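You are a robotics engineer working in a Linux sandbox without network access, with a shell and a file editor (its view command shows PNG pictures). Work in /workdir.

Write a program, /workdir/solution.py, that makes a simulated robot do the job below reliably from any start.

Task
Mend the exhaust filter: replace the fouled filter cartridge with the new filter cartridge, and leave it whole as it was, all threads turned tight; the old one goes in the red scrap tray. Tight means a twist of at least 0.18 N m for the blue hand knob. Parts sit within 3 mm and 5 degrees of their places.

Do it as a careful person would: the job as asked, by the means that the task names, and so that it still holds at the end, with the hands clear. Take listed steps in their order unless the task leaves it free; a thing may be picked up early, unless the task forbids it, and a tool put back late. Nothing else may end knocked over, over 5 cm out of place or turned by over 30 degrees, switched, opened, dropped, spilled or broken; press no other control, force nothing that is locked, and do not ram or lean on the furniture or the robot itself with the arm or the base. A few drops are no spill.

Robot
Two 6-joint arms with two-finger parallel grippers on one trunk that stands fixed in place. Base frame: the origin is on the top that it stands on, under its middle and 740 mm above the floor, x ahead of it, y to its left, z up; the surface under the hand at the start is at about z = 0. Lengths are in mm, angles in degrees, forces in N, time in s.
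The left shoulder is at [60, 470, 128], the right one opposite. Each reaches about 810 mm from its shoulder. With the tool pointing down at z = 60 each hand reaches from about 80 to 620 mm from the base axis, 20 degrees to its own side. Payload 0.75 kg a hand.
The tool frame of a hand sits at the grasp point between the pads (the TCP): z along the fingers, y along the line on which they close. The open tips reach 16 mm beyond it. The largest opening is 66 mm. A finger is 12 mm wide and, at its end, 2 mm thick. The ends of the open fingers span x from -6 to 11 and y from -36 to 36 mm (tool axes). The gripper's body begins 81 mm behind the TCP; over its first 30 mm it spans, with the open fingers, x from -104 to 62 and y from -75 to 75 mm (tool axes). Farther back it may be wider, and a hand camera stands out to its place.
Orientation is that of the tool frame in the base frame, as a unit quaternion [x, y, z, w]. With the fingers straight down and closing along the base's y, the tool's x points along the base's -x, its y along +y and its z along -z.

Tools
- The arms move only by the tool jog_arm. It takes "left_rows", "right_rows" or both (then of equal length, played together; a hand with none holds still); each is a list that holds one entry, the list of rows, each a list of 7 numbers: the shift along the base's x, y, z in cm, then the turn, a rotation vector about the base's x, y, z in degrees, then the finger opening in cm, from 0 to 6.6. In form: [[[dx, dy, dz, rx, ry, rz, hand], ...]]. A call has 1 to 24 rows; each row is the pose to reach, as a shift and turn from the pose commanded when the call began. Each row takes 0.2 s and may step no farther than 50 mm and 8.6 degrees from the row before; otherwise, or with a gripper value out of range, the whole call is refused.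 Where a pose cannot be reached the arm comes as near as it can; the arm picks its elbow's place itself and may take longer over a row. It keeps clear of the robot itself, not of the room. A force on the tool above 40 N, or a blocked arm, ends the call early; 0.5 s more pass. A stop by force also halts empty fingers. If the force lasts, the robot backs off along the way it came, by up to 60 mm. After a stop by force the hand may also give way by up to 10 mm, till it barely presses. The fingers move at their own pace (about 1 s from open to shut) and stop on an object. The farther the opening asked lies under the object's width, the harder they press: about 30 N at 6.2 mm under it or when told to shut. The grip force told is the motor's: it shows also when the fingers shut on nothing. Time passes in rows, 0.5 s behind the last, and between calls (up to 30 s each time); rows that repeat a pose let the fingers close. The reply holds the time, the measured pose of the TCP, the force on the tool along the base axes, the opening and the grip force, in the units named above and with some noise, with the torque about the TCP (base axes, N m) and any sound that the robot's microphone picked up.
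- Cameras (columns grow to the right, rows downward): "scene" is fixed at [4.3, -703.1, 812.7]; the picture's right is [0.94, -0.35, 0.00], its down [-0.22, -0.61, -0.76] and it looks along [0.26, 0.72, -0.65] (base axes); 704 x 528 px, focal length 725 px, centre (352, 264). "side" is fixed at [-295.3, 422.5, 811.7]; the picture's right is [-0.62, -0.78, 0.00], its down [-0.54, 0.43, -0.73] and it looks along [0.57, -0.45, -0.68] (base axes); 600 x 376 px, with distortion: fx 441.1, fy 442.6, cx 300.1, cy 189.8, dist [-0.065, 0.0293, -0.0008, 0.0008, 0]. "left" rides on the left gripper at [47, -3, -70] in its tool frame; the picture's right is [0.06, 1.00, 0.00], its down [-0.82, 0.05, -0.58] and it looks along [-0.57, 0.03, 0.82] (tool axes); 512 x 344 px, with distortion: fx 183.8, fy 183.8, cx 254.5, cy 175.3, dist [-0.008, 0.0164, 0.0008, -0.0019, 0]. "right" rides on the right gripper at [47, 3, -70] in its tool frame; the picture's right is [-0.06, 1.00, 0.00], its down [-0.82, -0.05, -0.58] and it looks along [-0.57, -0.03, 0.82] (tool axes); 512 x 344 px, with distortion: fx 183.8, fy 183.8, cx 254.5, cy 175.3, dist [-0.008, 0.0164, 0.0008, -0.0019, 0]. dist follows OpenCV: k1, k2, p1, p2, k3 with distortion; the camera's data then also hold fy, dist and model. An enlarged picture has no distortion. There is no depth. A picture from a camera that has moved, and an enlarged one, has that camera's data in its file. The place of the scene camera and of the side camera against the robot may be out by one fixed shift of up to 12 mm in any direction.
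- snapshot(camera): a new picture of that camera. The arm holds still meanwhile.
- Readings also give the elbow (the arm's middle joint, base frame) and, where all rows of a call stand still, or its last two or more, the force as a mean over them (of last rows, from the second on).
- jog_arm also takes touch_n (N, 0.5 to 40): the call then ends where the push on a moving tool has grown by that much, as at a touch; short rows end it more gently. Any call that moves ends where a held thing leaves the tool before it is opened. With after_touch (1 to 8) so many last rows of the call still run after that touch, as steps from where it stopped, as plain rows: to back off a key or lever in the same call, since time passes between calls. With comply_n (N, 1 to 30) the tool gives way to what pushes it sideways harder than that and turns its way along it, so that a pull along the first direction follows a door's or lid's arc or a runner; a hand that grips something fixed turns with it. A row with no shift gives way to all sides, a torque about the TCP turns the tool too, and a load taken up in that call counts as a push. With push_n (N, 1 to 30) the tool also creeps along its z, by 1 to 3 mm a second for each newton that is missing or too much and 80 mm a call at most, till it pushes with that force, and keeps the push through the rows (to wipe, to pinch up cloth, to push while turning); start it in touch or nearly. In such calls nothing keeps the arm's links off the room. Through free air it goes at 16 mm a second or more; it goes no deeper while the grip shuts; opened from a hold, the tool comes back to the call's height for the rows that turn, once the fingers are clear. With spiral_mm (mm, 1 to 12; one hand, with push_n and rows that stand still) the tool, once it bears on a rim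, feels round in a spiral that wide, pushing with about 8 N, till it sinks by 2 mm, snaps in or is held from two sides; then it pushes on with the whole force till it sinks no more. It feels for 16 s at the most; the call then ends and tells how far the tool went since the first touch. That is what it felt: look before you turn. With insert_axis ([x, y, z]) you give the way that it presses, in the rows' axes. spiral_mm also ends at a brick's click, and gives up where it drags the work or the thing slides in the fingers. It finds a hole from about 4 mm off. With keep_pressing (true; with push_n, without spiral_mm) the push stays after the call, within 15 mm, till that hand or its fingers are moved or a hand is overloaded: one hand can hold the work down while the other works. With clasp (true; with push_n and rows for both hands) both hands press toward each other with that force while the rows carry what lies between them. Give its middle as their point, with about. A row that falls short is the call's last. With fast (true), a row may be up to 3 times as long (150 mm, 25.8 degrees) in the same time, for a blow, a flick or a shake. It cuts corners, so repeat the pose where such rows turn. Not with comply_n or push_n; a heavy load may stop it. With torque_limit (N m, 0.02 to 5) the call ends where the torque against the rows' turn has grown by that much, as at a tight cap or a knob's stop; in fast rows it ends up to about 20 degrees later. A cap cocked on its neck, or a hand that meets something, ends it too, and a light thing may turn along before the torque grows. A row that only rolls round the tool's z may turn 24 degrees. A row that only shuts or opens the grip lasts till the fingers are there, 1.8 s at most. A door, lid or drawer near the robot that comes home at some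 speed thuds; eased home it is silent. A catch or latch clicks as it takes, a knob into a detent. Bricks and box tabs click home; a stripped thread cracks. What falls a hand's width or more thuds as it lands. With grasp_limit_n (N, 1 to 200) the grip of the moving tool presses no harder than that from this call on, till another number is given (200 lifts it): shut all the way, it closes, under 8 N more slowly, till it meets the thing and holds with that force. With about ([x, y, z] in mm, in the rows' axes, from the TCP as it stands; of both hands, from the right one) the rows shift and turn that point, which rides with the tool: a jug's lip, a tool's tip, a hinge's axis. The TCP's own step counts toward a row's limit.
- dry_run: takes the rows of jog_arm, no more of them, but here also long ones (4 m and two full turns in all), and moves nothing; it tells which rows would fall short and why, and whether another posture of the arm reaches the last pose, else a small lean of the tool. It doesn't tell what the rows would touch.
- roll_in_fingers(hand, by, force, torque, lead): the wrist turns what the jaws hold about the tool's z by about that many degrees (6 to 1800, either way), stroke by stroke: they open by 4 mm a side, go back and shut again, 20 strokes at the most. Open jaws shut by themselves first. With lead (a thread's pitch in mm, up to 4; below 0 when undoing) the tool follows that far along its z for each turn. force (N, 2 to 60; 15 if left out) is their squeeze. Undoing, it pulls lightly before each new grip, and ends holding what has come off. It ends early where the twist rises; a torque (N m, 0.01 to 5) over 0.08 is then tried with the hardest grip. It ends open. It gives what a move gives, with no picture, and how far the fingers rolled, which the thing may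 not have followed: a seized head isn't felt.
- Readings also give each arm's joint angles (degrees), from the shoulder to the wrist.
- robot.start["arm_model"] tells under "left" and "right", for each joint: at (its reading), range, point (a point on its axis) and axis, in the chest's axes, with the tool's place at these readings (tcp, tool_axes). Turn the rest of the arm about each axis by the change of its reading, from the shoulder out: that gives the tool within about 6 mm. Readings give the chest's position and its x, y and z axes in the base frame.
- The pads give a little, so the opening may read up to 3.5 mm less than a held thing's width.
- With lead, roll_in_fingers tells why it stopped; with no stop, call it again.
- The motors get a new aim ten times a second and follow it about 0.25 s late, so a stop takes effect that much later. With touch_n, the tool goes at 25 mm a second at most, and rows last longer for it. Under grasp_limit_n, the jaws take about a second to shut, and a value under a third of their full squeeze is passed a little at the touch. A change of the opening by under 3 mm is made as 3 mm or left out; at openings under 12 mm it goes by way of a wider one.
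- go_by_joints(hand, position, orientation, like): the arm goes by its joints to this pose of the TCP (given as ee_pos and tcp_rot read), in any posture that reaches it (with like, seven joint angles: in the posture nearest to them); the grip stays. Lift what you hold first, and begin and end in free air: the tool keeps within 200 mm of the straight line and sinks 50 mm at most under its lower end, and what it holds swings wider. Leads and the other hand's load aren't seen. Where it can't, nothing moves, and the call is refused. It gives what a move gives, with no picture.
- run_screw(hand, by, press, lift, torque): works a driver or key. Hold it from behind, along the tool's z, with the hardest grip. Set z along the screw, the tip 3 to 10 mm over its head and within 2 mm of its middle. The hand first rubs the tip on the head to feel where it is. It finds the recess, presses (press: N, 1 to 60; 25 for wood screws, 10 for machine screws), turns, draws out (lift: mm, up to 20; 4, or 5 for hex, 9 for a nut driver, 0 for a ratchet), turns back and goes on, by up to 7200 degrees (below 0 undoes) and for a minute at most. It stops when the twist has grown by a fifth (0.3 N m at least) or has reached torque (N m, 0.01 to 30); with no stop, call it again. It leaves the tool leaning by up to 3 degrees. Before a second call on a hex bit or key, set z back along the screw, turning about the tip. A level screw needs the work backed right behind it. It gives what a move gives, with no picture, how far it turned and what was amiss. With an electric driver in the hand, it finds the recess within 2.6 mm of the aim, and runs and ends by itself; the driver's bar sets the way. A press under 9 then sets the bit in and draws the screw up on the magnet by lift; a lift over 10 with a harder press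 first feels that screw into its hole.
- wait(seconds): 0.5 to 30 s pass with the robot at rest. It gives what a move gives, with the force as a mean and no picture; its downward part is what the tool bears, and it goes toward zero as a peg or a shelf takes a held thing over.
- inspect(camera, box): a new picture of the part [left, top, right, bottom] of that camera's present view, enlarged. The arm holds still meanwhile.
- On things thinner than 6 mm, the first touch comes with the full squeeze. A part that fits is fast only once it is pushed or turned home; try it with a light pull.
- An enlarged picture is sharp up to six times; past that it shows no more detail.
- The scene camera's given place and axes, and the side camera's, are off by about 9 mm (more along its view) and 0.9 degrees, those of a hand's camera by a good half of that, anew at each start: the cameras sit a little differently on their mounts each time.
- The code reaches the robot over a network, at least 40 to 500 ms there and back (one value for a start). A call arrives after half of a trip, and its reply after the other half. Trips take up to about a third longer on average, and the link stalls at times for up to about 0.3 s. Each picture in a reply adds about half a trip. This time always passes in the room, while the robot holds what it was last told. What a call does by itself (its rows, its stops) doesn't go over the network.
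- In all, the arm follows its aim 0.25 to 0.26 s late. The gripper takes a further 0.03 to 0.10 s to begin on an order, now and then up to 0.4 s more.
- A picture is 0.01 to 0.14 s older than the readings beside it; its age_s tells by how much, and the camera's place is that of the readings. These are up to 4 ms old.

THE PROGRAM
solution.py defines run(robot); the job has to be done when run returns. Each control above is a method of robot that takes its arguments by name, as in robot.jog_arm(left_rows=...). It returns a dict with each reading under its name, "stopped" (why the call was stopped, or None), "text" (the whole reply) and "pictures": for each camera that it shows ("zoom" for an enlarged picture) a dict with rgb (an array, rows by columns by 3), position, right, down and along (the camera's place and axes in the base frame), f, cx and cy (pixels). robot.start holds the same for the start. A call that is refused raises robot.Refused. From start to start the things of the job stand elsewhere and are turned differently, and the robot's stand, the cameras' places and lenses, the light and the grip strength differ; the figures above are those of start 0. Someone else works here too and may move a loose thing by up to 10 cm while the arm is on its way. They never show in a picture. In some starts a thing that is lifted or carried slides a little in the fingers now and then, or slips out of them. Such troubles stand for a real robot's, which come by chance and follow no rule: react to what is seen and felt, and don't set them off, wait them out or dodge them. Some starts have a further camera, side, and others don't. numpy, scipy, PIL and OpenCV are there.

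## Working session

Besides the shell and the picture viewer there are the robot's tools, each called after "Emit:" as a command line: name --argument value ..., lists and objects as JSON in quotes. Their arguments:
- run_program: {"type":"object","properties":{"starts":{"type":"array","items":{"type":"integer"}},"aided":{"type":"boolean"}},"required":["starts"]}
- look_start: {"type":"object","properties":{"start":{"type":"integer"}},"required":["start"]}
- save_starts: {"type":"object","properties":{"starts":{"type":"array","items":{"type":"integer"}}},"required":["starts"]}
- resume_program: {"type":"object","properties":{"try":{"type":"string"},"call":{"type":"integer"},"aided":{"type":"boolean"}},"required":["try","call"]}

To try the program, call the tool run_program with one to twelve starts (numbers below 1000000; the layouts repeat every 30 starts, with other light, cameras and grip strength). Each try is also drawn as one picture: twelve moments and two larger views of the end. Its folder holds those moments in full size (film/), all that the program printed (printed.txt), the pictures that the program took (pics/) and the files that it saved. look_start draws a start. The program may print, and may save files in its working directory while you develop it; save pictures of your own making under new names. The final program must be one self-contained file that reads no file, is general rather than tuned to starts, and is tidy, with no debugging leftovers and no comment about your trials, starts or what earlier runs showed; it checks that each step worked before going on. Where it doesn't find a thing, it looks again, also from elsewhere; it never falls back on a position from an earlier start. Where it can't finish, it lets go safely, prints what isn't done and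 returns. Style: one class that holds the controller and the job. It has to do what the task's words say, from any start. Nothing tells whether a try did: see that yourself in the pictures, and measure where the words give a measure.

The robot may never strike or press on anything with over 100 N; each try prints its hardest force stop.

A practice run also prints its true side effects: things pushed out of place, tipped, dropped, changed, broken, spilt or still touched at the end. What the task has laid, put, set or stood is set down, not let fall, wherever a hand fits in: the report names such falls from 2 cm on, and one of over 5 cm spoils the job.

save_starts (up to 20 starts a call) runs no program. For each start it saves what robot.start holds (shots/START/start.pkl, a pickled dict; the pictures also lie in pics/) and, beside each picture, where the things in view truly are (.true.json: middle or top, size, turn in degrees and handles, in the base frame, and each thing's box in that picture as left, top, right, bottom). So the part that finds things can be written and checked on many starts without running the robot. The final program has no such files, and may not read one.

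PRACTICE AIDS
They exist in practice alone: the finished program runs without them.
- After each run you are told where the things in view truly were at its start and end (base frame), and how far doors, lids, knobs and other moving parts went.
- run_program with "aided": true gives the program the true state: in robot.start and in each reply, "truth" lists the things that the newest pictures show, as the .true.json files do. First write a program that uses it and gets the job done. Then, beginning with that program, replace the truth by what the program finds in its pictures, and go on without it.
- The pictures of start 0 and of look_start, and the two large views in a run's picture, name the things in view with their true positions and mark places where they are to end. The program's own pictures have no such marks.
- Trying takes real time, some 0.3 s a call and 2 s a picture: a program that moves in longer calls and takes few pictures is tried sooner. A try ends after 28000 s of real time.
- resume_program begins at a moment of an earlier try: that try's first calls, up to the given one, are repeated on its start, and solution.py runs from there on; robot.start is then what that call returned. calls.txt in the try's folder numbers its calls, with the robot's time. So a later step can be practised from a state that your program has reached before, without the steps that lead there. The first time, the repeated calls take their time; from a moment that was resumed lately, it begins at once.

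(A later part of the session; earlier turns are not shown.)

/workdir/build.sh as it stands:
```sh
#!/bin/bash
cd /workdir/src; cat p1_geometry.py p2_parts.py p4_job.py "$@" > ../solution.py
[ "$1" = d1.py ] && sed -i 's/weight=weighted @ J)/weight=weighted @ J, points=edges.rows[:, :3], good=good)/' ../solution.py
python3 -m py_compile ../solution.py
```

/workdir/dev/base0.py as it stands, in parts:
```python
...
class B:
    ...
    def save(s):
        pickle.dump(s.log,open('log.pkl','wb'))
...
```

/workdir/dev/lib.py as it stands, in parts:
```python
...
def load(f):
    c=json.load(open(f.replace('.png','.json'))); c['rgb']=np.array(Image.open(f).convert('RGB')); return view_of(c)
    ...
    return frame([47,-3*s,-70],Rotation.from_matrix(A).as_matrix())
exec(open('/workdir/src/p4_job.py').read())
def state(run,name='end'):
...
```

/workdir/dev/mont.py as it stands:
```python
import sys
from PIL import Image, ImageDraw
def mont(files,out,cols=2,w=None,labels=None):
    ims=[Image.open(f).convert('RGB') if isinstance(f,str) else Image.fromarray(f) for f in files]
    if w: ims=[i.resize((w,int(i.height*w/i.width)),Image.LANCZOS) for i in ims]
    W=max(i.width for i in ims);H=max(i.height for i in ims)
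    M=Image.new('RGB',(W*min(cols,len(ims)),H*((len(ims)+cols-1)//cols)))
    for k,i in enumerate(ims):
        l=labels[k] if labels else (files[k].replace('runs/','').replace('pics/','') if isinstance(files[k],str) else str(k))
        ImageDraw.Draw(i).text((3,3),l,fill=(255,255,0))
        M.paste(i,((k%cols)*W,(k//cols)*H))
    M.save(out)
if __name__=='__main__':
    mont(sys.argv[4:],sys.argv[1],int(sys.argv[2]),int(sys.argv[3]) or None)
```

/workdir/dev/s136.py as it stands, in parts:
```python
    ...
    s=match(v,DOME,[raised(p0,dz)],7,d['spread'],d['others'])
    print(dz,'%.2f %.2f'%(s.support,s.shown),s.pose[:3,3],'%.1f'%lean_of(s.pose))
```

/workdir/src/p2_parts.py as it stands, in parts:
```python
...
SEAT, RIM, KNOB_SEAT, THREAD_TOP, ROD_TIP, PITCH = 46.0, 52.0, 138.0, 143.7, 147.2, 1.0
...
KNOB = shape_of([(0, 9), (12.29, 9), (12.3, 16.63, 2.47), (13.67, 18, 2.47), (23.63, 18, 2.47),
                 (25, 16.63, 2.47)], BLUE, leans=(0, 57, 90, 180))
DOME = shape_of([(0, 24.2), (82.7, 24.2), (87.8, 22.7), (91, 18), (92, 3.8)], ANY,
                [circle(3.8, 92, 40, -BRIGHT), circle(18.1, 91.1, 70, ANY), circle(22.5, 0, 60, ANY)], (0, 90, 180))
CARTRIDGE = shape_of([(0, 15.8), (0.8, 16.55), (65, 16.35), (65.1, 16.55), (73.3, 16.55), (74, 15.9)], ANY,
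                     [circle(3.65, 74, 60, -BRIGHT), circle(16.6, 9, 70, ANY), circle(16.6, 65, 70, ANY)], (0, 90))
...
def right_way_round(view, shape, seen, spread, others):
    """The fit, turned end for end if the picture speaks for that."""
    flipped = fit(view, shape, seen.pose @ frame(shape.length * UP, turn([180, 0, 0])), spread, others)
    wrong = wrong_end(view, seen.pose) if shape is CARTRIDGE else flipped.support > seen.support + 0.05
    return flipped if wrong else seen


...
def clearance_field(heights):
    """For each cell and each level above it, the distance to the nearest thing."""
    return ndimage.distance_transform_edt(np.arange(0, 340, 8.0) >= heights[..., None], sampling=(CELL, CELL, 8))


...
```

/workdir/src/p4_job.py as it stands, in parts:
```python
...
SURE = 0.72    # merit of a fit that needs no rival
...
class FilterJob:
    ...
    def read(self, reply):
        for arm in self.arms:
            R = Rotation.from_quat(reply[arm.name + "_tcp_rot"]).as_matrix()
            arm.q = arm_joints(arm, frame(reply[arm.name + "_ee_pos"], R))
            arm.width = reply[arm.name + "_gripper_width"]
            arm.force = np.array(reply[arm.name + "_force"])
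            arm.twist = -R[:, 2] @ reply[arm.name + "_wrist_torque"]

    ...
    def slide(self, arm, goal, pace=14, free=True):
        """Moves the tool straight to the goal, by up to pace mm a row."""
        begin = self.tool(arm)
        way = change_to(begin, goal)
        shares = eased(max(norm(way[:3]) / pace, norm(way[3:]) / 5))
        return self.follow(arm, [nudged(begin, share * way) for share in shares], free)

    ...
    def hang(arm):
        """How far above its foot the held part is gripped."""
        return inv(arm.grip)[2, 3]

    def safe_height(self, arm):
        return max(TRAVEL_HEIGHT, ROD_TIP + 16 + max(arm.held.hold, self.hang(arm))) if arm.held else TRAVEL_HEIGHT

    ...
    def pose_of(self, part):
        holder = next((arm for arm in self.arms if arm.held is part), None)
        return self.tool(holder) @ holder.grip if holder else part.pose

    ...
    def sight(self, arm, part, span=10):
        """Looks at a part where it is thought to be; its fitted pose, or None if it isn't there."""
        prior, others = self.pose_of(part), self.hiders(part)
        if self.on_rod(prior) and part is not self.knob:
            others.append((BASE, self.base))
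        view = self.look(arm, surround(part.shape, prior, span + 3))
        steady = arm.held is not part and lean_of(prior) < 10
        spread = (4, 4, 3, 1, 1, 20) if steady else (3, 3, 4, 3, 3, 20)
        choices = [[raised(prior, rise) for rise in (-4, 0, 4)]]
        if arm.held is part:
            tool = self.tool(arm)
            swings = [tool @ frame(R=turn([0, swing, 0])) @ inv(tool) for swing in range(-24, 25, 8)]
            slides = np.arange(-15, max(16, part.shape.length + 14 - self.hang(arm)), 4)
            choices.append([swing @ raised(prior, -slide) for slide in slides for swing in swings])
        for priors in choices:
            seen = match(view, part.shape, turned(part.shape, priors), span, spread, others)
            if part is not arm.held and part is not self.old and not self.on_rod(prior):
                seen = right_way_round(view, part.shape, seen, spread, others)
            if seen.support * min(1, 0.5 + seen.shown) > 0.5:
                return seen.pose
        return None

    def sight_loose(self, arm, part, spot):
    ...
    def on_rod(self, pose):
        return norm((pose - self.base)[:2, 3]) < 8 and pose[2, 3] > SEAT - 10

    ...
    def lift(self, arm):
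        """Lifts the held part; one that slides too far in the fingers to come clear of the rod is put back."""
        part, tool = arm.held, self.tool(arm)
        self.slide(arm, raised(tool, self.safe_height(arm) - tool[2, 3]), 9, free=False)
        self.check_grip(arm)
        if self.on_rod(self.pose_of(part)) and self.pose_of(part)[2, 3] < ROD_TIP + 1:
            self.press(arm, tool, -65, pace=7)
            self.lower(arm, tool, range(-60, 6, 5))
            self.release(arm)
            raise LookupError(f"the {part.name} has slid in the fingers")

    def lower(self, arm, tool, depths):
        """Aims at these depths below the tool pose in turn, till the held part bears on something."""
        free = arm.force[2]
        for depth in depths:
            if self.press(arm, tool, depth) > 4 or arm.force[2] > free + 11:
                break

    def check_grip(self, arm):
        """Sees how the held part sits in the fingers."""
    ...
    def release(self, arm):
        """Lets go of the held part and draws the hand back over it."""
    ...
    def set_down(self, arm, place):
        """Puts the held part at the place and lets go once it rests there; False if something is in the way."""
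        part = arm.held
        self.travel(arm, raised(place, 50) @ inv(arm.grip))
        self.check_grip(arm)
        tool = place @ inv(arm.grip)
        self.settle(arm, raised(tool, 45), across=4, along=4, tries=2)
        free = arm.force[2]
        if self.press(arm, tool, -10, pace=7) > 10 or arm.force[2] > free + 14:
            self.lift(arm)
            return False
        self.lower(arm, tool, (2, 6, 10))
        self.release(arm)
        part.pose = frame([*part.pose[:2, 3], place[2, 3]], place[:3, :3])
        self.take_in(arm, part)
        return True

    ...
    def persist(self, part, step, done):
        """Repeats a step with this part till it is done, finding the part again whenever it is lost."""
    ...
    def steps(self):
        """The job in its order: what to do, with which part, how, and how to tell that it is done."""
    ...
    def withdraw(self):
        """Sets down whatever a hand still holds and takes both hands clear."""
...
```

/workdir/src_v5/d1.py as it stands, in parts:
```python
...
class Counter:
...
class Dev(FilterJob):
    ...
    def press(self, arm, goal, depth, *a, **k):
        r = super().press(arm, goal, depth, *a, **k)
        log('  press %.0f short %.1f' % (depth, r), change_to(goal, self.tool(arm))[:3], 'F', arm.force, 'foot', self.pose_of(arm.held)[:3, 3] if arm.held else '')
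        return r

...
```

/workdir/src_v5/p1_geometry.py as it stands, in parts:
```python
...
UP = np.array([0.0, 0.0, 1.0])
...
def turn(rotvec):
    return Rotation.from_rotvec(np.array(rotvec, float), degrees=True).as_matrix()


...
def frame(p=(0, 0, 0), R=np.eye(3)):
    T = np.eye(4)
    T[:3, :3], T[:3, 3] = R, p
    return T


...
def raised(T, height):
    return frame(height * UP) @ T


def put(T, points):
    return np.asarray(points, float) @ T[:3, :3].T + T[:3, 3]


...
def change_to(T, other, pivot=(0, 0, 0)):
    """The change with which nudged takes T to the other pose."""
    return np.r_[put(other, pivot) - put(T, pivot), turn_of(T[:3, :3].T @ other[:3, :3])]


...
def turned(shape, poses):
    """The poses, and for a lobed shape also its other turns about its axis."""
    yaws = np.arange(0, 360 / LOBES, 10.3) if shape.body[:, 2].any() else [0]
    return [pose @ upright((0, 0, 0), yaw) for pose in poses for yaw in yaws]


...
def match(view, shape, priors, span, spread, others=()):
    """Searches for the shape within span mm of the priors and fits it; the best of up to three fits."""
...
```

View /workdir/runs/048_start136/film.png

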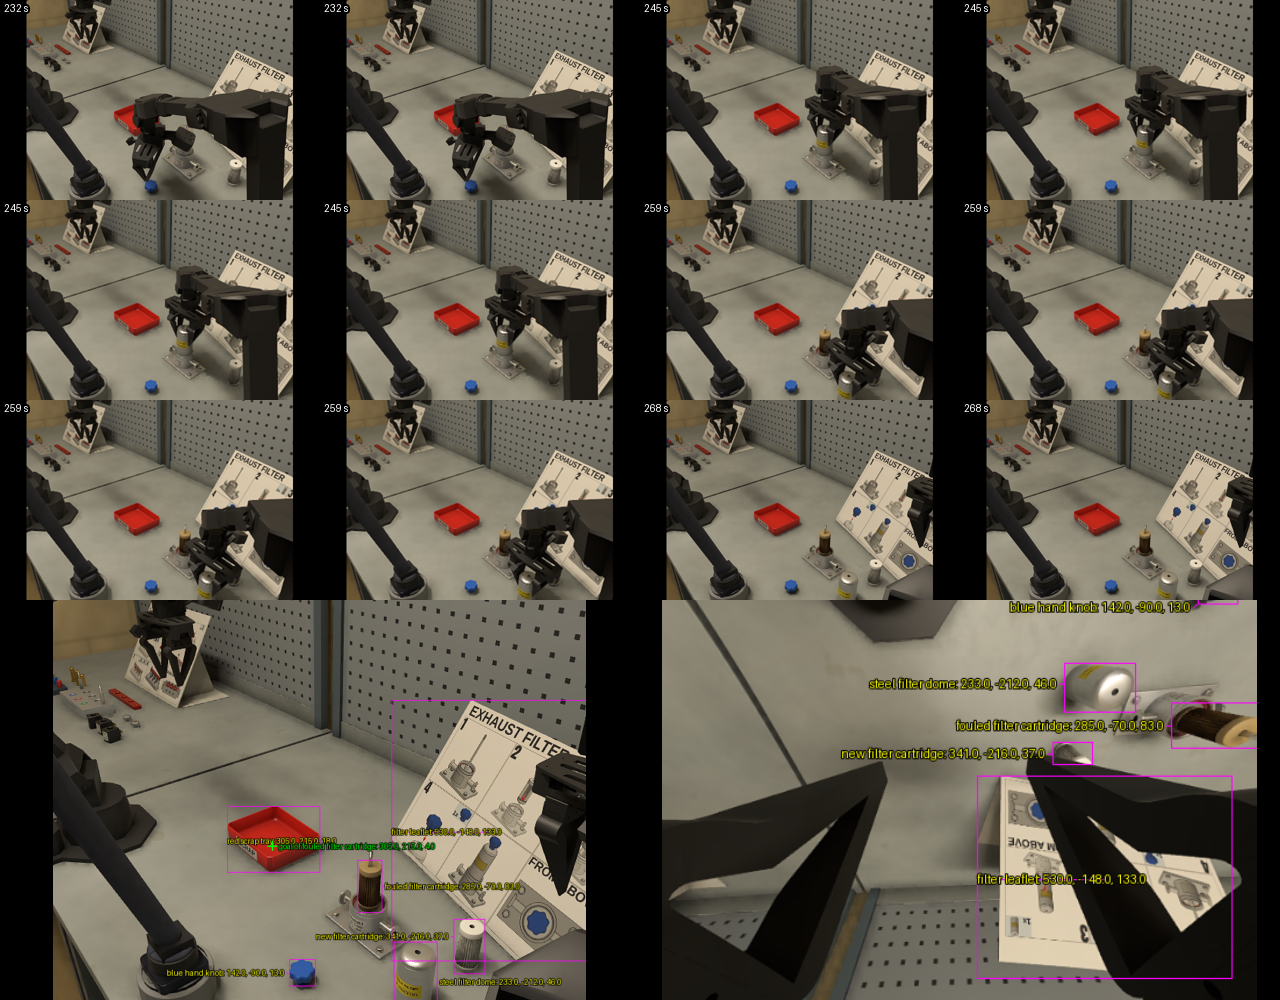

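```bash
cd /workdir; python3 - <<'EOF'
import pickle, sys, numpy as np
sys.path.insert(0,'dev')
from PIL import Image
import lib
import __main__
for k in dir(lib):
    if not k.startswith('__'): setattr(__main__,k,getattr(lib,k))
class U(pickle.Unpickler):
    def find_class(s,m,n):
        try: return super().find_class(m,n)
        except Exception: return getattr(lib,n)
a=U(open('runs/044_start136/m023.pkl','rb')).load()['rgb']
ims=[Image.fromarray(a)]+[Image.open('runs/048_start136/pics/%s_zoom.png'%n).convert('RGB') for n in (144,145)]
import glob
print(sorted(glob.glob('runs/047_start136/pics/*.png'))[:10])
W=sum(i.width for i in ims); H=max(i.height for i in ims)
o=Image.new('RGB',(W,H)); x=0
for i in ims: o.paste(i,(x,0)); x+=i.width
o=o.resize((1500,int(H*1500/W))); o.save('v/cmp136.png'); print(o.size)
EOF
cat runs/048_start136/pics/144_zoom.json | head -c 600; echo; cat runs/048_start136/pics/145_zoom.json | head -c 600; sed -n 108,120p runs/047_start136/calls.txt
```

```text
['runs/047_start136/pics/195_zoom.png', 'runs/047_start136/pics/210_right.png', 'runs/047_start136/pics/211_zoom.png', 'runs/047_start136/pics/215_zoom.png', 'runs/047_start136/pics/220_zoom.png', 'runs/047_start136/pics/225_zoom.png', 'runs/047_start136/pics/229_zoom.png', 'runs/047_start136/pics/236_zoom.png', 'runs/047_start136/pics/241_zoom.png', 'runs/047_start136/pics/246_zoom.png']
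(1500, 337)
{"position": [238.3, -69.2, 290.7], "right": [0.0222, 0.9997, -0.0124], "down": [0.8363, -0.0117, 0.5481], "along": [0.5478, -0.0225, -0.8363], "f": 338.8, "cx": 261.1, "cy": 192.9, "age_s": 0.03}
{"position": [238.3, -69.1, 290.7], "right": [0.0222, 0.9997, -0.0122], "down": [0.8363, -0.0118, 0.5482], "along": [0.5479, -0.0224, -0.8363], "f": 342.5, "cx": 262.1, "cy": 193.0, "age_s": 0.029}108 239.1 s inspect
109 241.1 s jog_arm
110 241.1 s inspect
111 243.2 s jog_arm
112 244.6 s jog_arm
113 248.4 s jog_arm
114 248.4 s inspect
115 251.9 s jog_arm
116 253.5 s jog_arm
117 255.3 s jog_arm
118 255.3 s snapshot
119 256.1 s inspect
120 260.2 s inspect
```

View /workdir/v/cmp136.png

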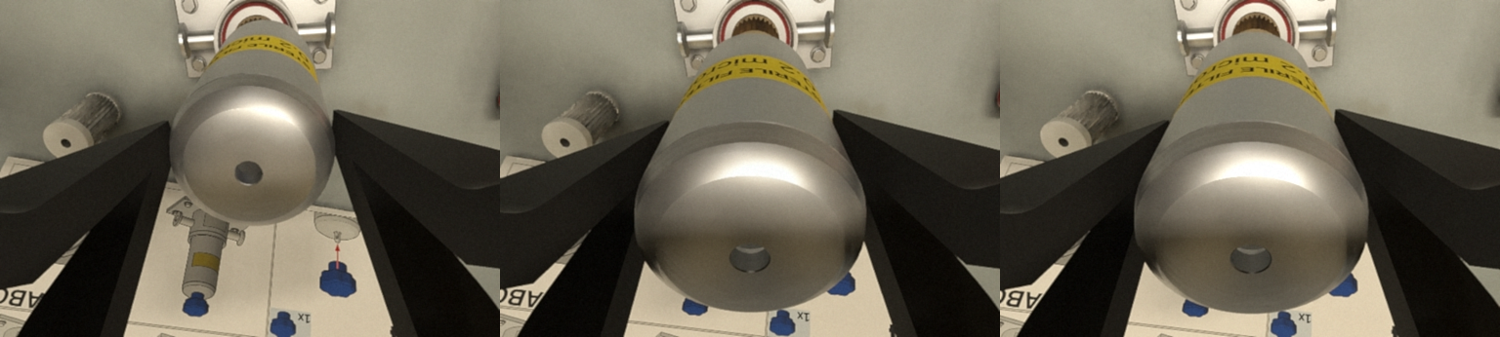

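```bash
cd /workdir; cat > src/r11.py <<'EOF'


def restore(robot, path, n):
    j = Dev(Counter(robot, n))
    keep = j.robot
    j.__dict__.update(pickle.load(open('/workdir/runs/' + path, 'rb')))
    j.robot = keep
    j.clutter_field = clearance_field(np.maximum(j.clutter, 1))
    for p in j.parts: p.shape = {'knob': KNOB, 'dome': DOME}.get(p.name, CARTRIDGE)
    return j


def run(robot):
    j = restore(robot, '044_start136/state_pick_104.pkl', 104)
    slides = {'dome': [29, 20], 'fouled cartridge': [22, 12], 'new cartridge': [20, 12]}
    take, lift = j.take, j.lift

    def high_take(part, way):
        j.slid = slides[part.name].pop(0) if slides.get(part.name) and not j.dome_fitted else 0
        way = copy(way); way.along += j.slid
        return take(part, way)

    def fake_lift(arm):
        s, j.slid = j.slid, 0
        if not s:
            return lift(arm)
        part = arm.held
        tool = raised(j.tool(arm), -s)
        arm.grip = inv(tool) @ part.pose
        j.slide(arm, raised(tool, j.safe_height(arm) - tool[2, 3]), 9, free=False)
        j.check_grip(arm)
        print(part.name, 'slid', s, 'hang %.1f' % j.hang(arm), j.pose_of(part)[:3, 3])
        if j.on_rod(j.pose_of(part)) and j.pose_of(part)[2, 3] < ROD_TIP + 1:
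            j.press(arm, tool, -65, pace=7)
            j.lower(arm, tool, range(-60, 6, 5))
            j.release(arm)
            raise LookupError(f"the {part.name} has slid in the fingers")
    j.take, j.lift = high_take, fake_lift
    j.dump = lambda name: None
    todo = j.steps()[1:5]
    try:
        while todo:
            j.persist(*todo[0][1:])
            del todo[0]
        print('done')
    except (RuntimeError, j.robot.Refused) as trouble:
        print('Stopped', trouble, [s[0] for s in todo])
    j.withdraw()
EOF
./build.sh d1.py r11.py
```

```text
(no output)
```

Emit:
resume_program --try "044_start136" --call 104

```text
start 136: the program ran to its end; ended at 548 s after 206 calls; force stops 0; side effects: none; picture: runs/049_start136/film.png
truly, at the start (base frame, mm): new filter cartridge middle [341.0, -216.0, 37.0], turned -114.0 degrees; steel filter dome middle [285.0, -70.0, 92.0], turned -90.0 degrees; blue hand knob middle [285.0, -70.0, 150.0], turned -90.0 degrees; scrap top [305.0, 215.0, 4.0], turned -90.0 degrees; red scrap tray middle [305.0, 215.0, 18.0], turned -90.0 degrees; filter leaflet middle [530.0, -148.0, 133.0], turned -105.0 degrees
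truly, at the end (base frame, mm): new filter cartridge middle [285.0, -70.0, 83.0], turned 171.0 degrees; steel filter dome middle [285.0, -69.0, 92.0], turned -89.0 degrees; blue hand knob middle [142.0, -90.0, 13.0], turned 69.0 degrees; fouled filter cartridge middle [307.0, 219.0, 41.0], turned -45.0 degrees; scrap top [305.0, 215.0, 4.0], turned -90.0 degrees; red scrap tray middle [305.0, 215.0, 18.0], turned -90.0 degrees
> the dome has slipped
dome slid 20 hang 83.9 [287.03 -67.32 139.9 ]
> the dome has slid in the fingers
fouled cartridge slid 22 hang 83.7 [284.38 -68.57 146.07]
> the fouled cartridge has slid in the fingers
fouled cartridge slid 12 hang 64.2 [283.77 -66.08 154.48]
new cartridge slid 20 hang 80.3 [ 347.79 -209.24  141.75]
new cartridge slid 12 hang 72.9 [155.47  18.32 150.01]
done
```

```bash
cd /workdir; cat runs/049_start136/log.txt | cut -c1-160 | head -120
```

```text
PICK  call 104 t 232 dome
  plan dome right 64 [285.18 -67.65  92.  ] lean 0 tilt 0 yaw 0 sway 0 cpu 0.4
  v21 DOME sup 0.79 sh 0.91 d [-0.5 -0.3  1.6] at [284.1 -68.4  47.6] lean 0.9
  settle True 1 [ 1.1 -0.5  0.1 -0.3 -0.3] z 166
  v22 DOME sup 0.91 sh 0.91 d [ 1.9  1.1 -0.5] at [286.5 -67.2  47.1] lean 0.6
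  settle True 1 [-1.  -0.6  1.4 -0.1  0.1] z 140
  width 47.7
   STOP 247: stopped in row 8 (right hand): the held thing left the tool; the commanded pose is now the measured one
RECOVER LookupError('the dome has slipped') 113
LOCATE dome 114
  v23 DOME sup 0.80 sh 0.92 d [-0.6  0.9 -0.4] at [284.1 -66.2  47.6] lean 1.0
  located [284.58 -66.79  93.55] lean 1 heading -54 low 47.2 cpu 0.1
PICK  call 117 t 252 dome
  plan dome right 64 [284.58 -66.79  93.55] lean 1 tilt 0 yaw 0 sway 0 cpu 0.4
  v24 DOME sup 0.76 sh 0.92 d [ 0.5 -0.3 -0.2] at [284.6 -66.4  47.4] lean 1.1
  settle True 3 [ 1.  -0.3  0.4  0.2 -0.2] z 165
  v25 DOME sup 0.81 sh 0.94 d [ 0.2 -1.3  0.5] at [284.3 -68.1  47.8] lean 0.8
  settle True 2 [ 0.   0.1 -0.6  0.   0.1] z 132
  width 47.5
  v26 DOME sup 0.31 sh 1.00 d [ 3.7 -1.2  2.4] at [289.3 -67.7 162.9] lean 0.9
  v26 DOME sup 0.85 sh 1.00 d [ 1.9 -0.1 -7.6] at [287.  -67.3 139.9] lean 0.3
  press -65 short 4.9 [ 1.95  0.73 60.12] F [5.4 9.5 0.1] foot [288.28 -68.19  87.36]
  press -60 short 3.4 [ 1.96  0.87 56.63] F [4.7 8.7 0.1] foot [288.45 -67.89  83.88]
  press -55 short 3.8 [ 1.59  0.22 51.23] F [ 5.1  7.9 -0.7] foot [288.08 -68.54  78.47]
  press -50 short 3.2 [ 1.11 -0.14 46.83] F [ 4.3  8.  -0.7] foot [287.6  -68.89  74.07]
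  press -45 short 2.3 [ 1.13 -0.   42.73] F [ 4.5  7.1 -0.5] foot [287.78 -68.58  69.98]
  press -40 short 1.3 [ 1.15 -0.07 38.73] F [ 3.9  8.  -0.2] foot [287.79 -68.47  65.97]
  press -35 short 0.6 [ 0.46 -0.02 34.44] F [4.3 7.  0. ] foot [287.26 -68.25  61.68]
  press -30 short 1.5 [ 0.17 -0.19 31.53] F [ 3.   5.  -0.8] foot [286.97 -68.25  58.78]
  press -25 short 1.7 [-0.01 -0.02 23.32] F [0.1 1.3 0.5] foot [286.78 -68.07  50.57]
  press -20 short 0.2 [-0.2  -0.29 19.81] F [0.4 2.3 9.4] foot [286.59 -68.34  47.06]
  press -15 short 4.6 [-0.2  -0.27 19.64] F [-0.8  0.  12.8] foot [286.9  -67.65  46.9 ]
RECOVER LookupError('the dome has slid in the fingers') 143
LOCATE dome 143
  v27 DOME sup 0.82 sh 0.92 d [-0.7 -1.2 -0.7] at [283.9 -69.2  47.3] lean 0.8
  located [284.46 -68.82  93.26] lean 1 heading 35 low 46.9 cpu 0.1
PICK  call 146 t 291 dome
  plan dome right 64 [284.46 -68.82  93.26] lean 1 tilt 0 yaw 0 sway 0 cpu 0.5
  v28 DOME sup 0.83 sh 0.93 d [0.2 0.2 0.5] at [284.2 -69.   47.8] lean 0.8
  settle True 1 [-0.4 -0.7  0.2  0.1 -0.1] z 166
  v29 DOME sup 0.84 sh 0.90 d [ 0.9  0.6 -0.4] at [284.7 -68.7  47.4] lean 0.7
  settle True 1 [-1.  -1.   0.4 -0.  -0.2] z 111
  width 46.4
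  v30 DOME sup 0.81 sh 1.00 d [ 1.7  0.6 -0.6] at [288.3 -69.1 157.9] lean 0.6
SET_ASIDE  call 155 t 304 right
  set_down [ 236. -208.    0.] lean 0 tool tilt 1
  v31 DOME sup 0.84 sh 1.00 d [-0.5 -0.2  0.1] at [ 234.5 -212.1   48.8] lean 0.1
  settle True 1 [-0.2 -1.  -0.9 -0.1 -0. ] z 109
  press -10 short 2.1 [-1.76 -2.66  7.89] F [0.9 0.2 1. ] foot [ 233.98 -211.12    7.87]
  press 2 short 2.9 [-1.7  -2.26  0.89] F [-2.1 -4.5 18.6] foot [ 234.51 -210.08    0.91]
  v32 DOME sup 0.82 sh 1.00 d [-0.6 -0.7  1.7] at [ 234.7 -211.1    1.7] lean 1.1
PICK  call 165 t 320 fouled cartridge
  plan fouled cartridge left 60 [285.18 -67.65  83.  ] lean 0 tilt 24 yaw -45 sway 0 cpu 0.8
  v33 CARTRIDGE sup 0.86 sh 0.86 d [-0.3  0.1  0.8] at [285.  -67.5  46.8] lean 0.1
  settle True 1 [ 0.8 -0.2 -2.  -0.2  0.2] z 147
  v34 CARTRIDGE sup 0.80 sh 0.93 d [-0.2  0.1  0.1] at [284.9 -67.4  46.9] lean 0.1
  settle False 4 [-0.2  0.4  0.  -0.1  0.2] z 129
  width 30.9
  v35 CARTRIDGE sup 0.39 sh 1.00 d [ 1.6 -2.3 -1.7] at [285.1 -69.2 165.7] lean 1.1
  v35 CARTRIDGE sup 0.80 sh 1.00 d [ -0.1  -0.9 -16.3] at [284.4 -68.6 146.1] lean 0.9
  press -65 short 3.8 [ 0.29 -0.25 68.81] F [ 0.8 -2.1  1.6] foot [286.57 -69.55  94.18]
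  press -60 short 5.1 [-0.41 -0.74 65.11] F [ 0.5 -1.5  1.2] foot [285.67 -70.1   90.48]
RECOVER LookupError('the fouled cartridge has slid in the fingers') 184
LOCATE fouled cartridge 184
  v36 CARTRIDGE sup 0.83 sh 0.84 d [ 0.1 -0.6 -3.1] at [285.5 -68.2  44.9] lean 0.3
  located [285.26 -68.27  81.88] lean 0 heading -175 low 44.8 cpu 0.1
PICK  call 187 t 363 fouled cartridge
  plan fouled cartridge left 60 [285.26 -68.27  81.88] lean 0 tilt 24 yaw -45 sway 0 cpu 0.8
  v37 CARTRIDGE sup 0.83 sh 0.89 d [-0.3  0.7  1.7] at [285.1 -67.6  46.6] lean 0.1
  settle True 1 [-0.2 -0.9  1.7  0.2 -0.2] z 147
  v38 CARTRIDGE sup 0.80 sh 0.91 d [-0.4 -0.3  0.4] at [284.7 -67.8  47. ] lean 0.1
  settle True 1 [ 0.2  0.8  2.3  0.3 -0.5] z 119
  width 30.9
  v39 CARTRIDGE sup 0.57 sh 1.00 d [ 0.4 -0.6 -3.6] at [283.8 -66.1 154.5] lean 2.1
SCRAP  call 197 t 384 left
  tray [304. 220.] 90
  set_down [304. 220.   4.] lean 0 tool tilt 26
  v41 CARTRIDGE sup 0.56 sh 1.00 d [ 2.2  0.  -2.2] at [306.  219.2  54.8] lean 1.6
  settle True 1 [-0.5  0.8 -1.7  0.2 -0.1] z 115
  press -10 short 0.3 [-0.01  0.11  9.66] F [ 1.1 -0.7  2.9] foot [304.09 220.26  13.67]
  press 2 short 8.0 [3.46 0.03 5.99] F [-3.4  4.3 17.6] foot [308.43 220.23  10.07]
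  v42 CARTRIDGE sup 0.83 sh 1.00 d [-4.8  0.6  0.4] at [303.6 221.5   4.4] lean 0.1
  tray [304. 220.] 90
PICK  call 212 t 407 new cartridge
  plan new cartridge right 60 [ 343.11 -212.93   36.86] lean 0 tilt 8 yaw 60 sway 0 cpu 0.5
  v44 CARTRIDGE sup 0.80 sh 1.00 d [2.  0.9 2. ] at [ 345.8 -211.4    1.9] lean 1.4
  settle True 2 [-1.1 -0.6 -2.2 -0.1  0.3] z 102
  v45 CARTRIDGE sup 0.79 sh 1.00 d [-0.5 -0.4  0.1] at [ 345.9 -211.     2. ] lean 1.6
  settle True 1 [ 0.3 -0.1  1.   0.1 -0.1] z 82
  width 31.6
  v46 CARTRIDGE sup 0.32 sh 1.00 d [-5.3 -4.2 -1.4] at [ 343.1 -212.1  160.4] lean 0.4
  v46 CARTRIDGE sup 0.76 sh 1.00 d [ -0.8  -1.3 -15. ] at [ 347.8 -209.2  141.8] lean 0.7
SET_ASIDE  call 223 t 427 right
  set_down [152.  16.   0.] lean 0 tool tilt 8
  v47 CARTRIDGE sup 0.79 sh 1.00 d [-0.7  0.  -0.1] at [148.3  16.6  49.6] lean 0.3
  settle True 1 [ 0.8 -0.3 -1.   0.1  0.2] z 125
  press -10 short 2.4 [ 1.93 -1.83  7.64] F [0.1 1.7 2.3] foot [153.88  13.98   7.64]
  press 2 short 1.8 [ 1.9  -2.03 -0.16] F [ 0.   0.8 10. ] foot [154.15  14.11  -0.16]
  press 6 short 5.9 [ 1.87 -0.33 -0.13] F [-0.4 -5.4  6.9] foot [154.09  16.61  -0.13]
  v48 CARTRIDGE sup 0.87 sh 1.00 d [-0.1 -0.9  0. ] at [155.   15.6   0. ] lean 1.4
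PICK  call 235 t 447 new cartridge
  plan new cartridge right 60 [154.97  15.58  37.02] lean 0 tilt 0 yaw 15 sway 0 cpu 0.6
  v49 CARTRIDGE sup 0.84 sh 1.00 d [-0.6  0.7 -0.1] at [155.3  16.4  -0.1] lean 1.6
  settle True 1 [ 1.4 -0.4 -0.3 -0.4  0.2] z 100
  v50 CARTRIDGE sup 0.86 sh 1.00 d [-1.3 -0.4  0.3] at [154.8  15.9   0.3] lean 1.1
  settle False 4 [0.6 0.2 0.4 0.1 0.2] z 72
  width 31.5
  v51 CARTRIDGE sup 0.43 sh 1.00 d [-0.5  0.4 -3. ] at [154.7  17.8 159.7] lean 1.0
  v51 CARTRIDGE sup 0.80 sh 1.00 d [ 0.1  0.7 -7.6] at [155.5  18.3 150. ] lean 1.3
THREAD  call 248 t 466 right
  v52 BASE sup 0.95 sh 0.82 d [0.2 0.3 0.7] at [285.7 -67.2   0.7] lean 0.2
  v53 CARTRIDGE sup 0.81 sh 1.00 d [-0.6  0.2  0.3] at [ 283.8 -112.4  159.7] lean 1.0
  v54 CARTRIDGE sup 0.82 sh 1.00 d [-0.3 -0.  -0. ] at [287.1 -69.8 159. ] lean 0.3
  settle True 2 [ 0.1 -0.4 -2.5  0.3 -0. ] z 228
  v55 CARTRIDGE sup 0.82 sh 1.00 d [-0.3 -0.5  0.2] at [283.7 -69.9  85.2] lean 0.6
  settle True 2 [ 0.   0.5  0.5 -0.4 -0.2] z 160
  press -16 short 2.8 [ 0.03 -0.31 18.84] F [2.9 4.4 3.8] foot [286.09 -66.88  65.51]
  press 5 short 5.6 [ 0.18 -0.93  0.64] F [1.  0.9 6.4] foot [286.64 -66.89  47.31]
  v56 CARTRIDGE sup 0.78 sh 0.82 d [-0.3 -0.   0.1] at [286.2 -67.1  47.4] lean 1.0
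  v57 CARTRIDGE sup 0.86 sh 0.84 d [-0.4  0.6 -0.1] at [285.6 -67.   47.3] lean 0.2
```

View /workdir/runs/049_start136/film.png

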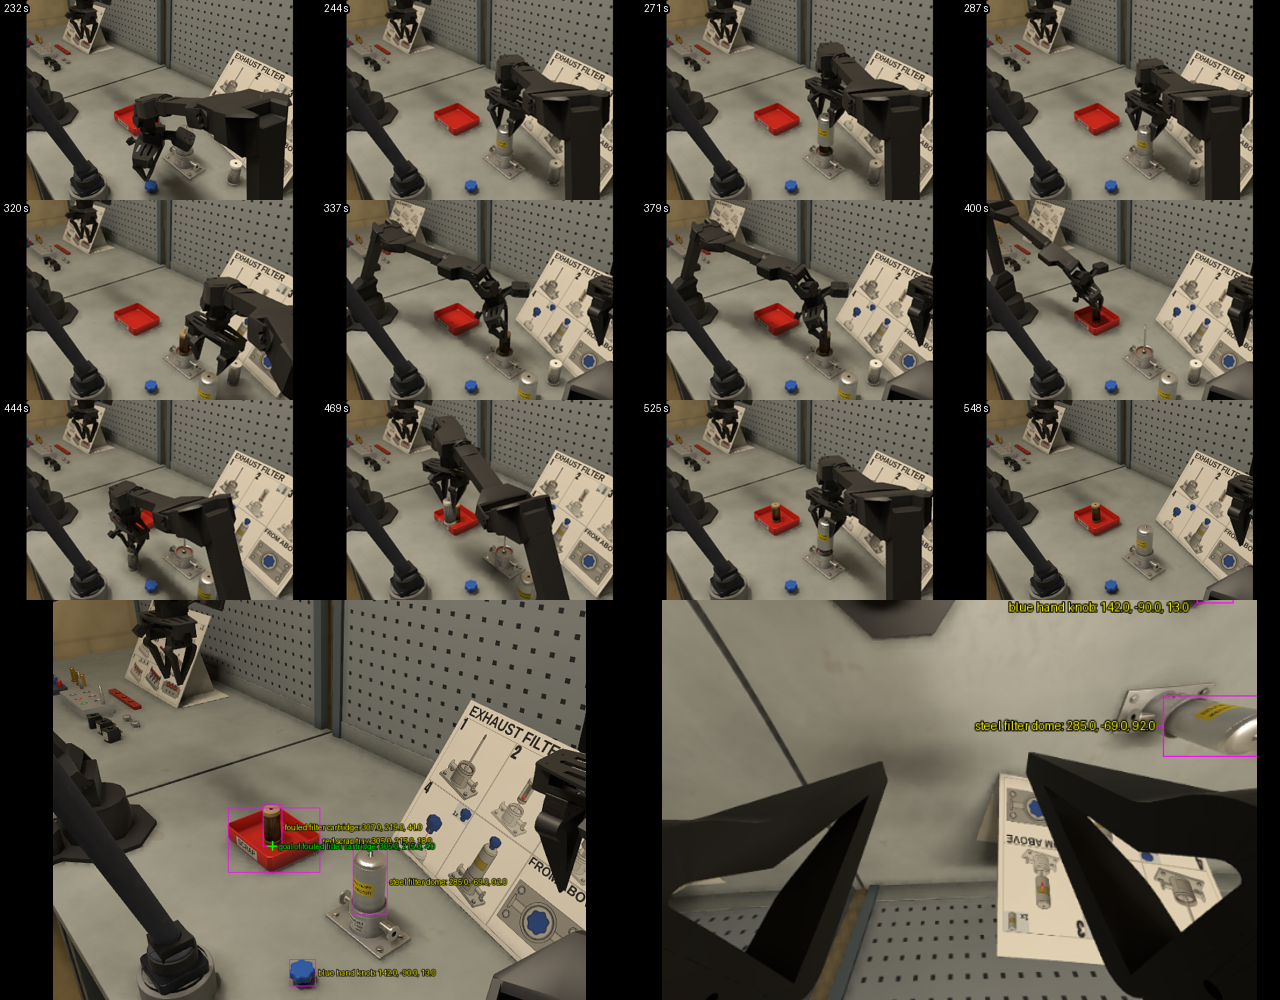

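```bash
cd /workdir; python3 - <<'EOF'
p='src/p4_job.py'; s=open(p).read()
def rep(a,b):
    global s
    assert s.count(a)==1,(s.count(a),a); s=s.replace(a,b)
rep('''        for priors in choices:
            seen = match(view, part.shape, turned(part.shape, priors), span, spread, others)
            if part is not arm.held and part is not self.old and not self.on_rod(prior):
                seen = right_way_round(view, part.shape, seen, spread, others)
            if seen.support * min(1, 0.5 + seen.shown) > 0.5:
                return seen.pose
        return None
''','''        needed, pose = 0.5, None
        for priors in choices:
            seen = match(view, part.shape, turned(part.shape, priors), span, spread, others)
            if part is not arm.held and part is not self.old and not self.on_rod(prior):
                seen = right_way_round(view, part.shape, seen, spread, others)
            merit = seen.support * min(1, 0.5 + seen.shown)
            if merit > needed:
                needed, pose = merit + 0.08, seen.pose
            if merit > SURE:
                break
        return pose
''')
rep('''        part, tool = arm.held, self.tool(arm)
        self.slide(arm, raised(tool, self.safe_height(arm) - tool[2, 3]), 9, free=False)
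        self.check_grip(arm)
        if self.on_rod(self.pose_of(part)) and self.pose_of(part)[2, 3] < ROD_TIP + 1:
            self.press(arm, tool, -65, pace=7)
            self.lower(arm, tool, range(-60, 6, 5))
            self.release(arm)
            raise LookupError(f"the {part.name} has slid in the fingers")

    def lower(self, arm, tool, depths):
        """Aims at these depths below the tool pose in turn, till the held part bears on something."""
        free = arm.force[2]
        for depth in depths:
            if self.press(arm, tool, depth) > 4 or arm.force[2] > free + 11:
                break
''','''        part, tool, hang = arm.held, self.tool(arm), self.hang(arm)
        self.slide(arm, raised(tool, self.safe_height(arm) - tool[2, 3]), 9, free=False)
        self.check_grip(arm)
        if self.on_rod(self.pose_of(part)) and self.pose_of(part)[2, 3] < ROD_TIP + 1:
            tool = raised(tool, self.hang(arm) - hang)
            self.press(arm, tool, -10, pace=7)
            self.land(arm, tool)
            raise LookupError(f"the {part.name} has slid in the fingers")

    def land(self, arm, tool):
        """Aims ever deeper below the tool pose till the held part bears on something, and lets go."""
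        free = arm.force[2]
        for depth in (2, 6, 10):
            if self.press(arm, tool, depth) > 4 or arm.force[2] > free + 11:
                break
        self.release(arm)
''')
rep('''        self.lower(arm, tool, (2, 6, 10))
        self.release(arm)
''','''        self.land(arm, tool)
''')
open(p,'w').write(s)
p='src/r11.py'; s=open(p).read()
rep('''        j.slide(arm, raised(tool, j.safe''','''        hang = j.hang(arm)
        j.slide(arm, raised(tool, j.safe''')
rep('''            j.press(arm, tool, -65, pace=7)
            j.lower(arm, tool, range(-60, 6, 5))
            j.release(arm)
''','''            tool = raised(tool, j.hang(arm) - hang)
            j.press(arm, tool, -10, pace=7)
            j.land(arm, tool)
''')
rep("'dome': [29, 20]","'dome': [25, 12, 20, 10]")
open(p,'w').write(s)
EOF
cat dev/held.py | head -60; cat dev/lib.py | head -20; ls -la dev/lib.py; ls runs/*/m*.pkl | cut -d/ -f2 | sort | uniq -c | tail -30
```

```text
import sys,os,re; sys.path.insert(0,'/workdir/dev')
from unwrap import *
import time
np.set_printoptions(precision=1,suppress=True)
class U(pickle.Unpickler):
    def find_class(s,m,n):
        return super().find_class(m,n)
cases=[('030_start48',n) for n in (24,25,26,27,28)]+[('044_start131',23),('044_start131',24),('044_start131',25),('044_start136',23)]
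tiles=[]
for r,n in cases:
    d,v=load(f'/workdir/runs/{r}/m{n:03d}.pkl')
    st=pickle.load(open(sorted(glob.glob(f'/workdir/runs/{r}/state_*.pkl'))[0],'rb'))
    prior=d['priors'][17]
    tool=min((v.pose@inv(a.mount) for a in st['arms']),key=lambda T:norm(put(prior,64*UP)-T[:3,3]))
    hang=(inv(prior)@tool)[2,3]
    swings=[tool@frame(R=turn([0,s,0]))@inv(tool) for s in range(-24,25,8)]
    t=time.process_time()
    s=match(v,DOME,[w@raised(prior,-z) for z in np.arange(-15,92+14-hang,5) for w in swings],7,d['spread'],d['others'])
    print(r,n,'sup %.2f sh %.2f hang %.1f -> %.1f lean %.1f'%(s.support,s.shown,hang,(inv(s.pose)@tool)[2,3],lean_of(s.pose)),'cpu %.1f'%(time.process_time()-t))
    e=edges_in(v,DOME,s.pose,d['others']); im=v.rgb.astype(np.uint8).copy()
    for p in e.at: cv2.circle(im,(int(p[0]),int(p[1])),1,(0,255,0),-1)
    tiles.append(Image.fromarray(im).resize((384,260)))
out=Image.new('RGB',(384*4,260*3))
for i,t in enumerate(tiles): out.paste(t,(i%4*384,i//4*260))
out.save('/workdir/v/held.png')
import json,pickle,glob,sys,time
from PIL import Image
sys.path.insert(0,'/workdir/dev')
from mont import mont
for f in ('p1_geometry','p2_parts'): exec(open('/workdir/src/%s.py'%f).read().replace('weight=weighted @ J)','weight=weighted @ J, points=edges.rows[:, :3], good=good)'))
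np.set_printoptions(precision=2,suppress=True,linewidth=170)
def load(f):
    c=json.load(open(f.replace('.png','.json'))); c['rgb']=np.array(Image.open(f).convert('RGB')); return view_of(c)
def show(v,fits=(),s=2,gain=1,pts=()):
    im=cv2.resize(np.clip(v.rgb*gain+(v.clear[...,None]==0)*np.array([0,25,50]),0,255).astype(np.uint8),None,fx=s,fy=s,interpolation=cv2.INTER_CUBIC)
    for f in fits:
        if not hasattr(f,'points'): continue
        for p,g in zip((project(v,put(f.pose,f.points))+.5)*s,f.good): cv2.circle(im,(int(p[0]),int(p[1])),1,(0,255,0) if g else (255,0,0),-1)
    for P in pts:
        for p in (project(v,P)+.5)*s: cv2.circle(im,(int(p[0]),int(p[1])),1,(255,0,255),-1)
    return im
def nominal(h):
    s=1 if h=='left' else -1
    A=np.array([[.06*s,1,0],[-.82,.05*s,-.58],[-.57,.03*s,.82]]).T
    return frame([47,-3*s,-70],Rotation.from_matrix(A).as_matrix())
-rw-r--r-- 1 agent agent 1980 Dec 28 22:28 dev/lib.py
     37 039_start109
     38 039_start110
     43 039_start111
     40 039_start112
     32 040_start113
     41 040_start114
     86 040_start115
     96 040_start116
     96 041_start113
     87 041_start114
     93 041_start117
     99 041_start118
     49 043_start119
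     49 043_start121
     55 043_start124
     48 043_start126
     55 043_start128
     52 043_start130
     75 044_start131
     55 044_start132
     52 044_start133
     63 044_start134
     72 044_start135
     20 044_start136
     50 044_start137
     54 044_start138
      3 046_start136
     66 047_start136
      3 048_start136
     45 049_start136
```

```bash
cd /workdir; cat dev/unwrap.py | head -30; cat > dev/held2.py <<'EOF'
import sys,os,re; sys.path.insert(0,'/workdir/dev')
from unwrap import *
import time
from multiprocessing import Pool
np.set_printoptions(precision=1,suppress=True)
def one(f):
    d,v=load(f)
    if not d['held'] or d['name']=='BASE': return
    shape={'KNOB':KNOB,'DOME':DOME,'CARTRIDGE':CARTRIDGE}[d['name']]
    if {'KNOB':'knob','DOME':'dome','CARTRIDGE':'cartridge'}[d['name']] not in d['held'] or len(d['priors'])>20: return
    r=os.path.dirname(f)
    a=match(v,shape,d['priors'],d['span'],d['spread'],d['others'])
    m=a.support*min(1,.5+a.shown)
    if m>0.72: return (f,m,None)
    st=pickle.load(open(sorted(glob.glob(f'{r}/state_*.pkl') or glob.glob('/workdir/runs/044_start136/state_*.pkl'))[0],'rb'))
    prior=d['priors'][len(d['priors'])//2]
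    tool=min((v.pose@inv(x.mount) for x in st['arms']),key=lambda T:norm(put(prior,.7*shape.length*UP)-T[:3,3]))
    hang=(inv(prior)@tool)[2,3]
    swings=[tool@frame(R=turn([0,s,0]))@inv(tool) for s in range(-24,25,8)]
    s=match(v,shape,turned(shape,[w@raised(prior,-z) for z in np.arange(-15,max(16,shape.length+14-hang),4) for w in swings]),7,d['spread'],d['others'])
    m2=s.support*min(1,.5+s.shown)
    return (f,m,m2,d['name'],change_to(a.pose,s.pose,shape.middle)[:5])
if __name__=='__main__':
    fs=sorted(glob.glob('/workdir/runs/0[34][0-9]_*/m*.pkl'))
    with Pool(os.cpu_count()) as p: res=[r for r in p.map(one,fs,chunksize=8) if r]
    print(len(res), sum(r[2] is not None for r in res))
    for r in res:
        if r[2] is not None: print(r[0][14:],r[3],'%.2f %.2f'%r[1:3],r[4],'SWITCH' if r[2]>r[1]+.08 else '')
EOF
nproc; ls runs/0[34]*/m*.pkl | wc -l; OMP_NUM_THREADS=1 timeout 570 python3 dev/held2.py
```

```text
import sys,glob,pickle
sys.path.insert(0,'/workdir')
from solution import *
from PIL import Image, ImageDraw
def load(f):
    d=pickle.load(open(f,'rb'))
    v=Record(rgb=d['rgb'].astype(np.float32),f=d['f'],centre=d['centre'],dist=d['dist'],pose=d['pose'],clear=d['clear'],size=np.array(d['rgb'].shape[1::-1]))
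    return d,v
if __name__=='__main__':
    tiles=[]
    for r in sys.argv[1:]:
        for f in sorted(glob.glob(f'/workdir/runs/{r}/m*.pkl')):
            d,v=load(f)
            if d['name']!='DOME': continue
            T=d['fit']; eye=put(inv(T),v.pose[:3,3]); a0=np.arctan2(eye[1],eye[0])
            a=a0+np.radians(np.arange(-100,100,0.5)); z=np.arange(75,10,-0.4)
            P=np.stack(np.broadcast_arrays(24.2*np.cos(a),24.2*np.sin(a),z[:,None]),-1)
            im=sample(v,project(v,put(T,P)))
            im=Image.fromarray(np.clip(im*1.5,0,255).astype(np.uint8)); ImageDraw.Draw(im).text((2,2),f'{r[-3:]} {f[-7:-4]} {d["held"]} r{np.hypot(*eye[:2]):.0f} z{eye[2]:.0f}',fill=(255,0,255))
            tiles.append(im)
    W,H=tiles[0].size
    out=Image.new('RGB',(W*4,H*((len(tiles)+3)//4)))
    for i,t in enumerate(tiles): out.paste(t,(i%4*W,i//4*H))
    out.save('/workdir/v/unwrap.png')
2
3461multiprocessing.pool.RemoteTraceback: 
"""
Traceback (most recent call last):
  File "/workdir/dev/held2.py", line 12, in one
    a=match(v,shape,d['priors'],d['span'],d['spread'],d['others'])
  File "/workdir/solution.py", line 1717, in match
    self, prior = JOB[0], priors[len(priors) // 2]
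                  ~~~^^^
IndexError: list index out of range
"""

The above exception was the direct cause of the following exception:

Traceback (most recent call last):
  File "/workdir/dev/held2.py", line 25, in <module>
    with Pool(os.cpu_count()) as p: res=[r for r in p.map(one,fs,chunksize=8) if r]
                                                    ~~~~~^^^^^^^^^^^^^^^^^^^^
IndexError: list index out of range
```

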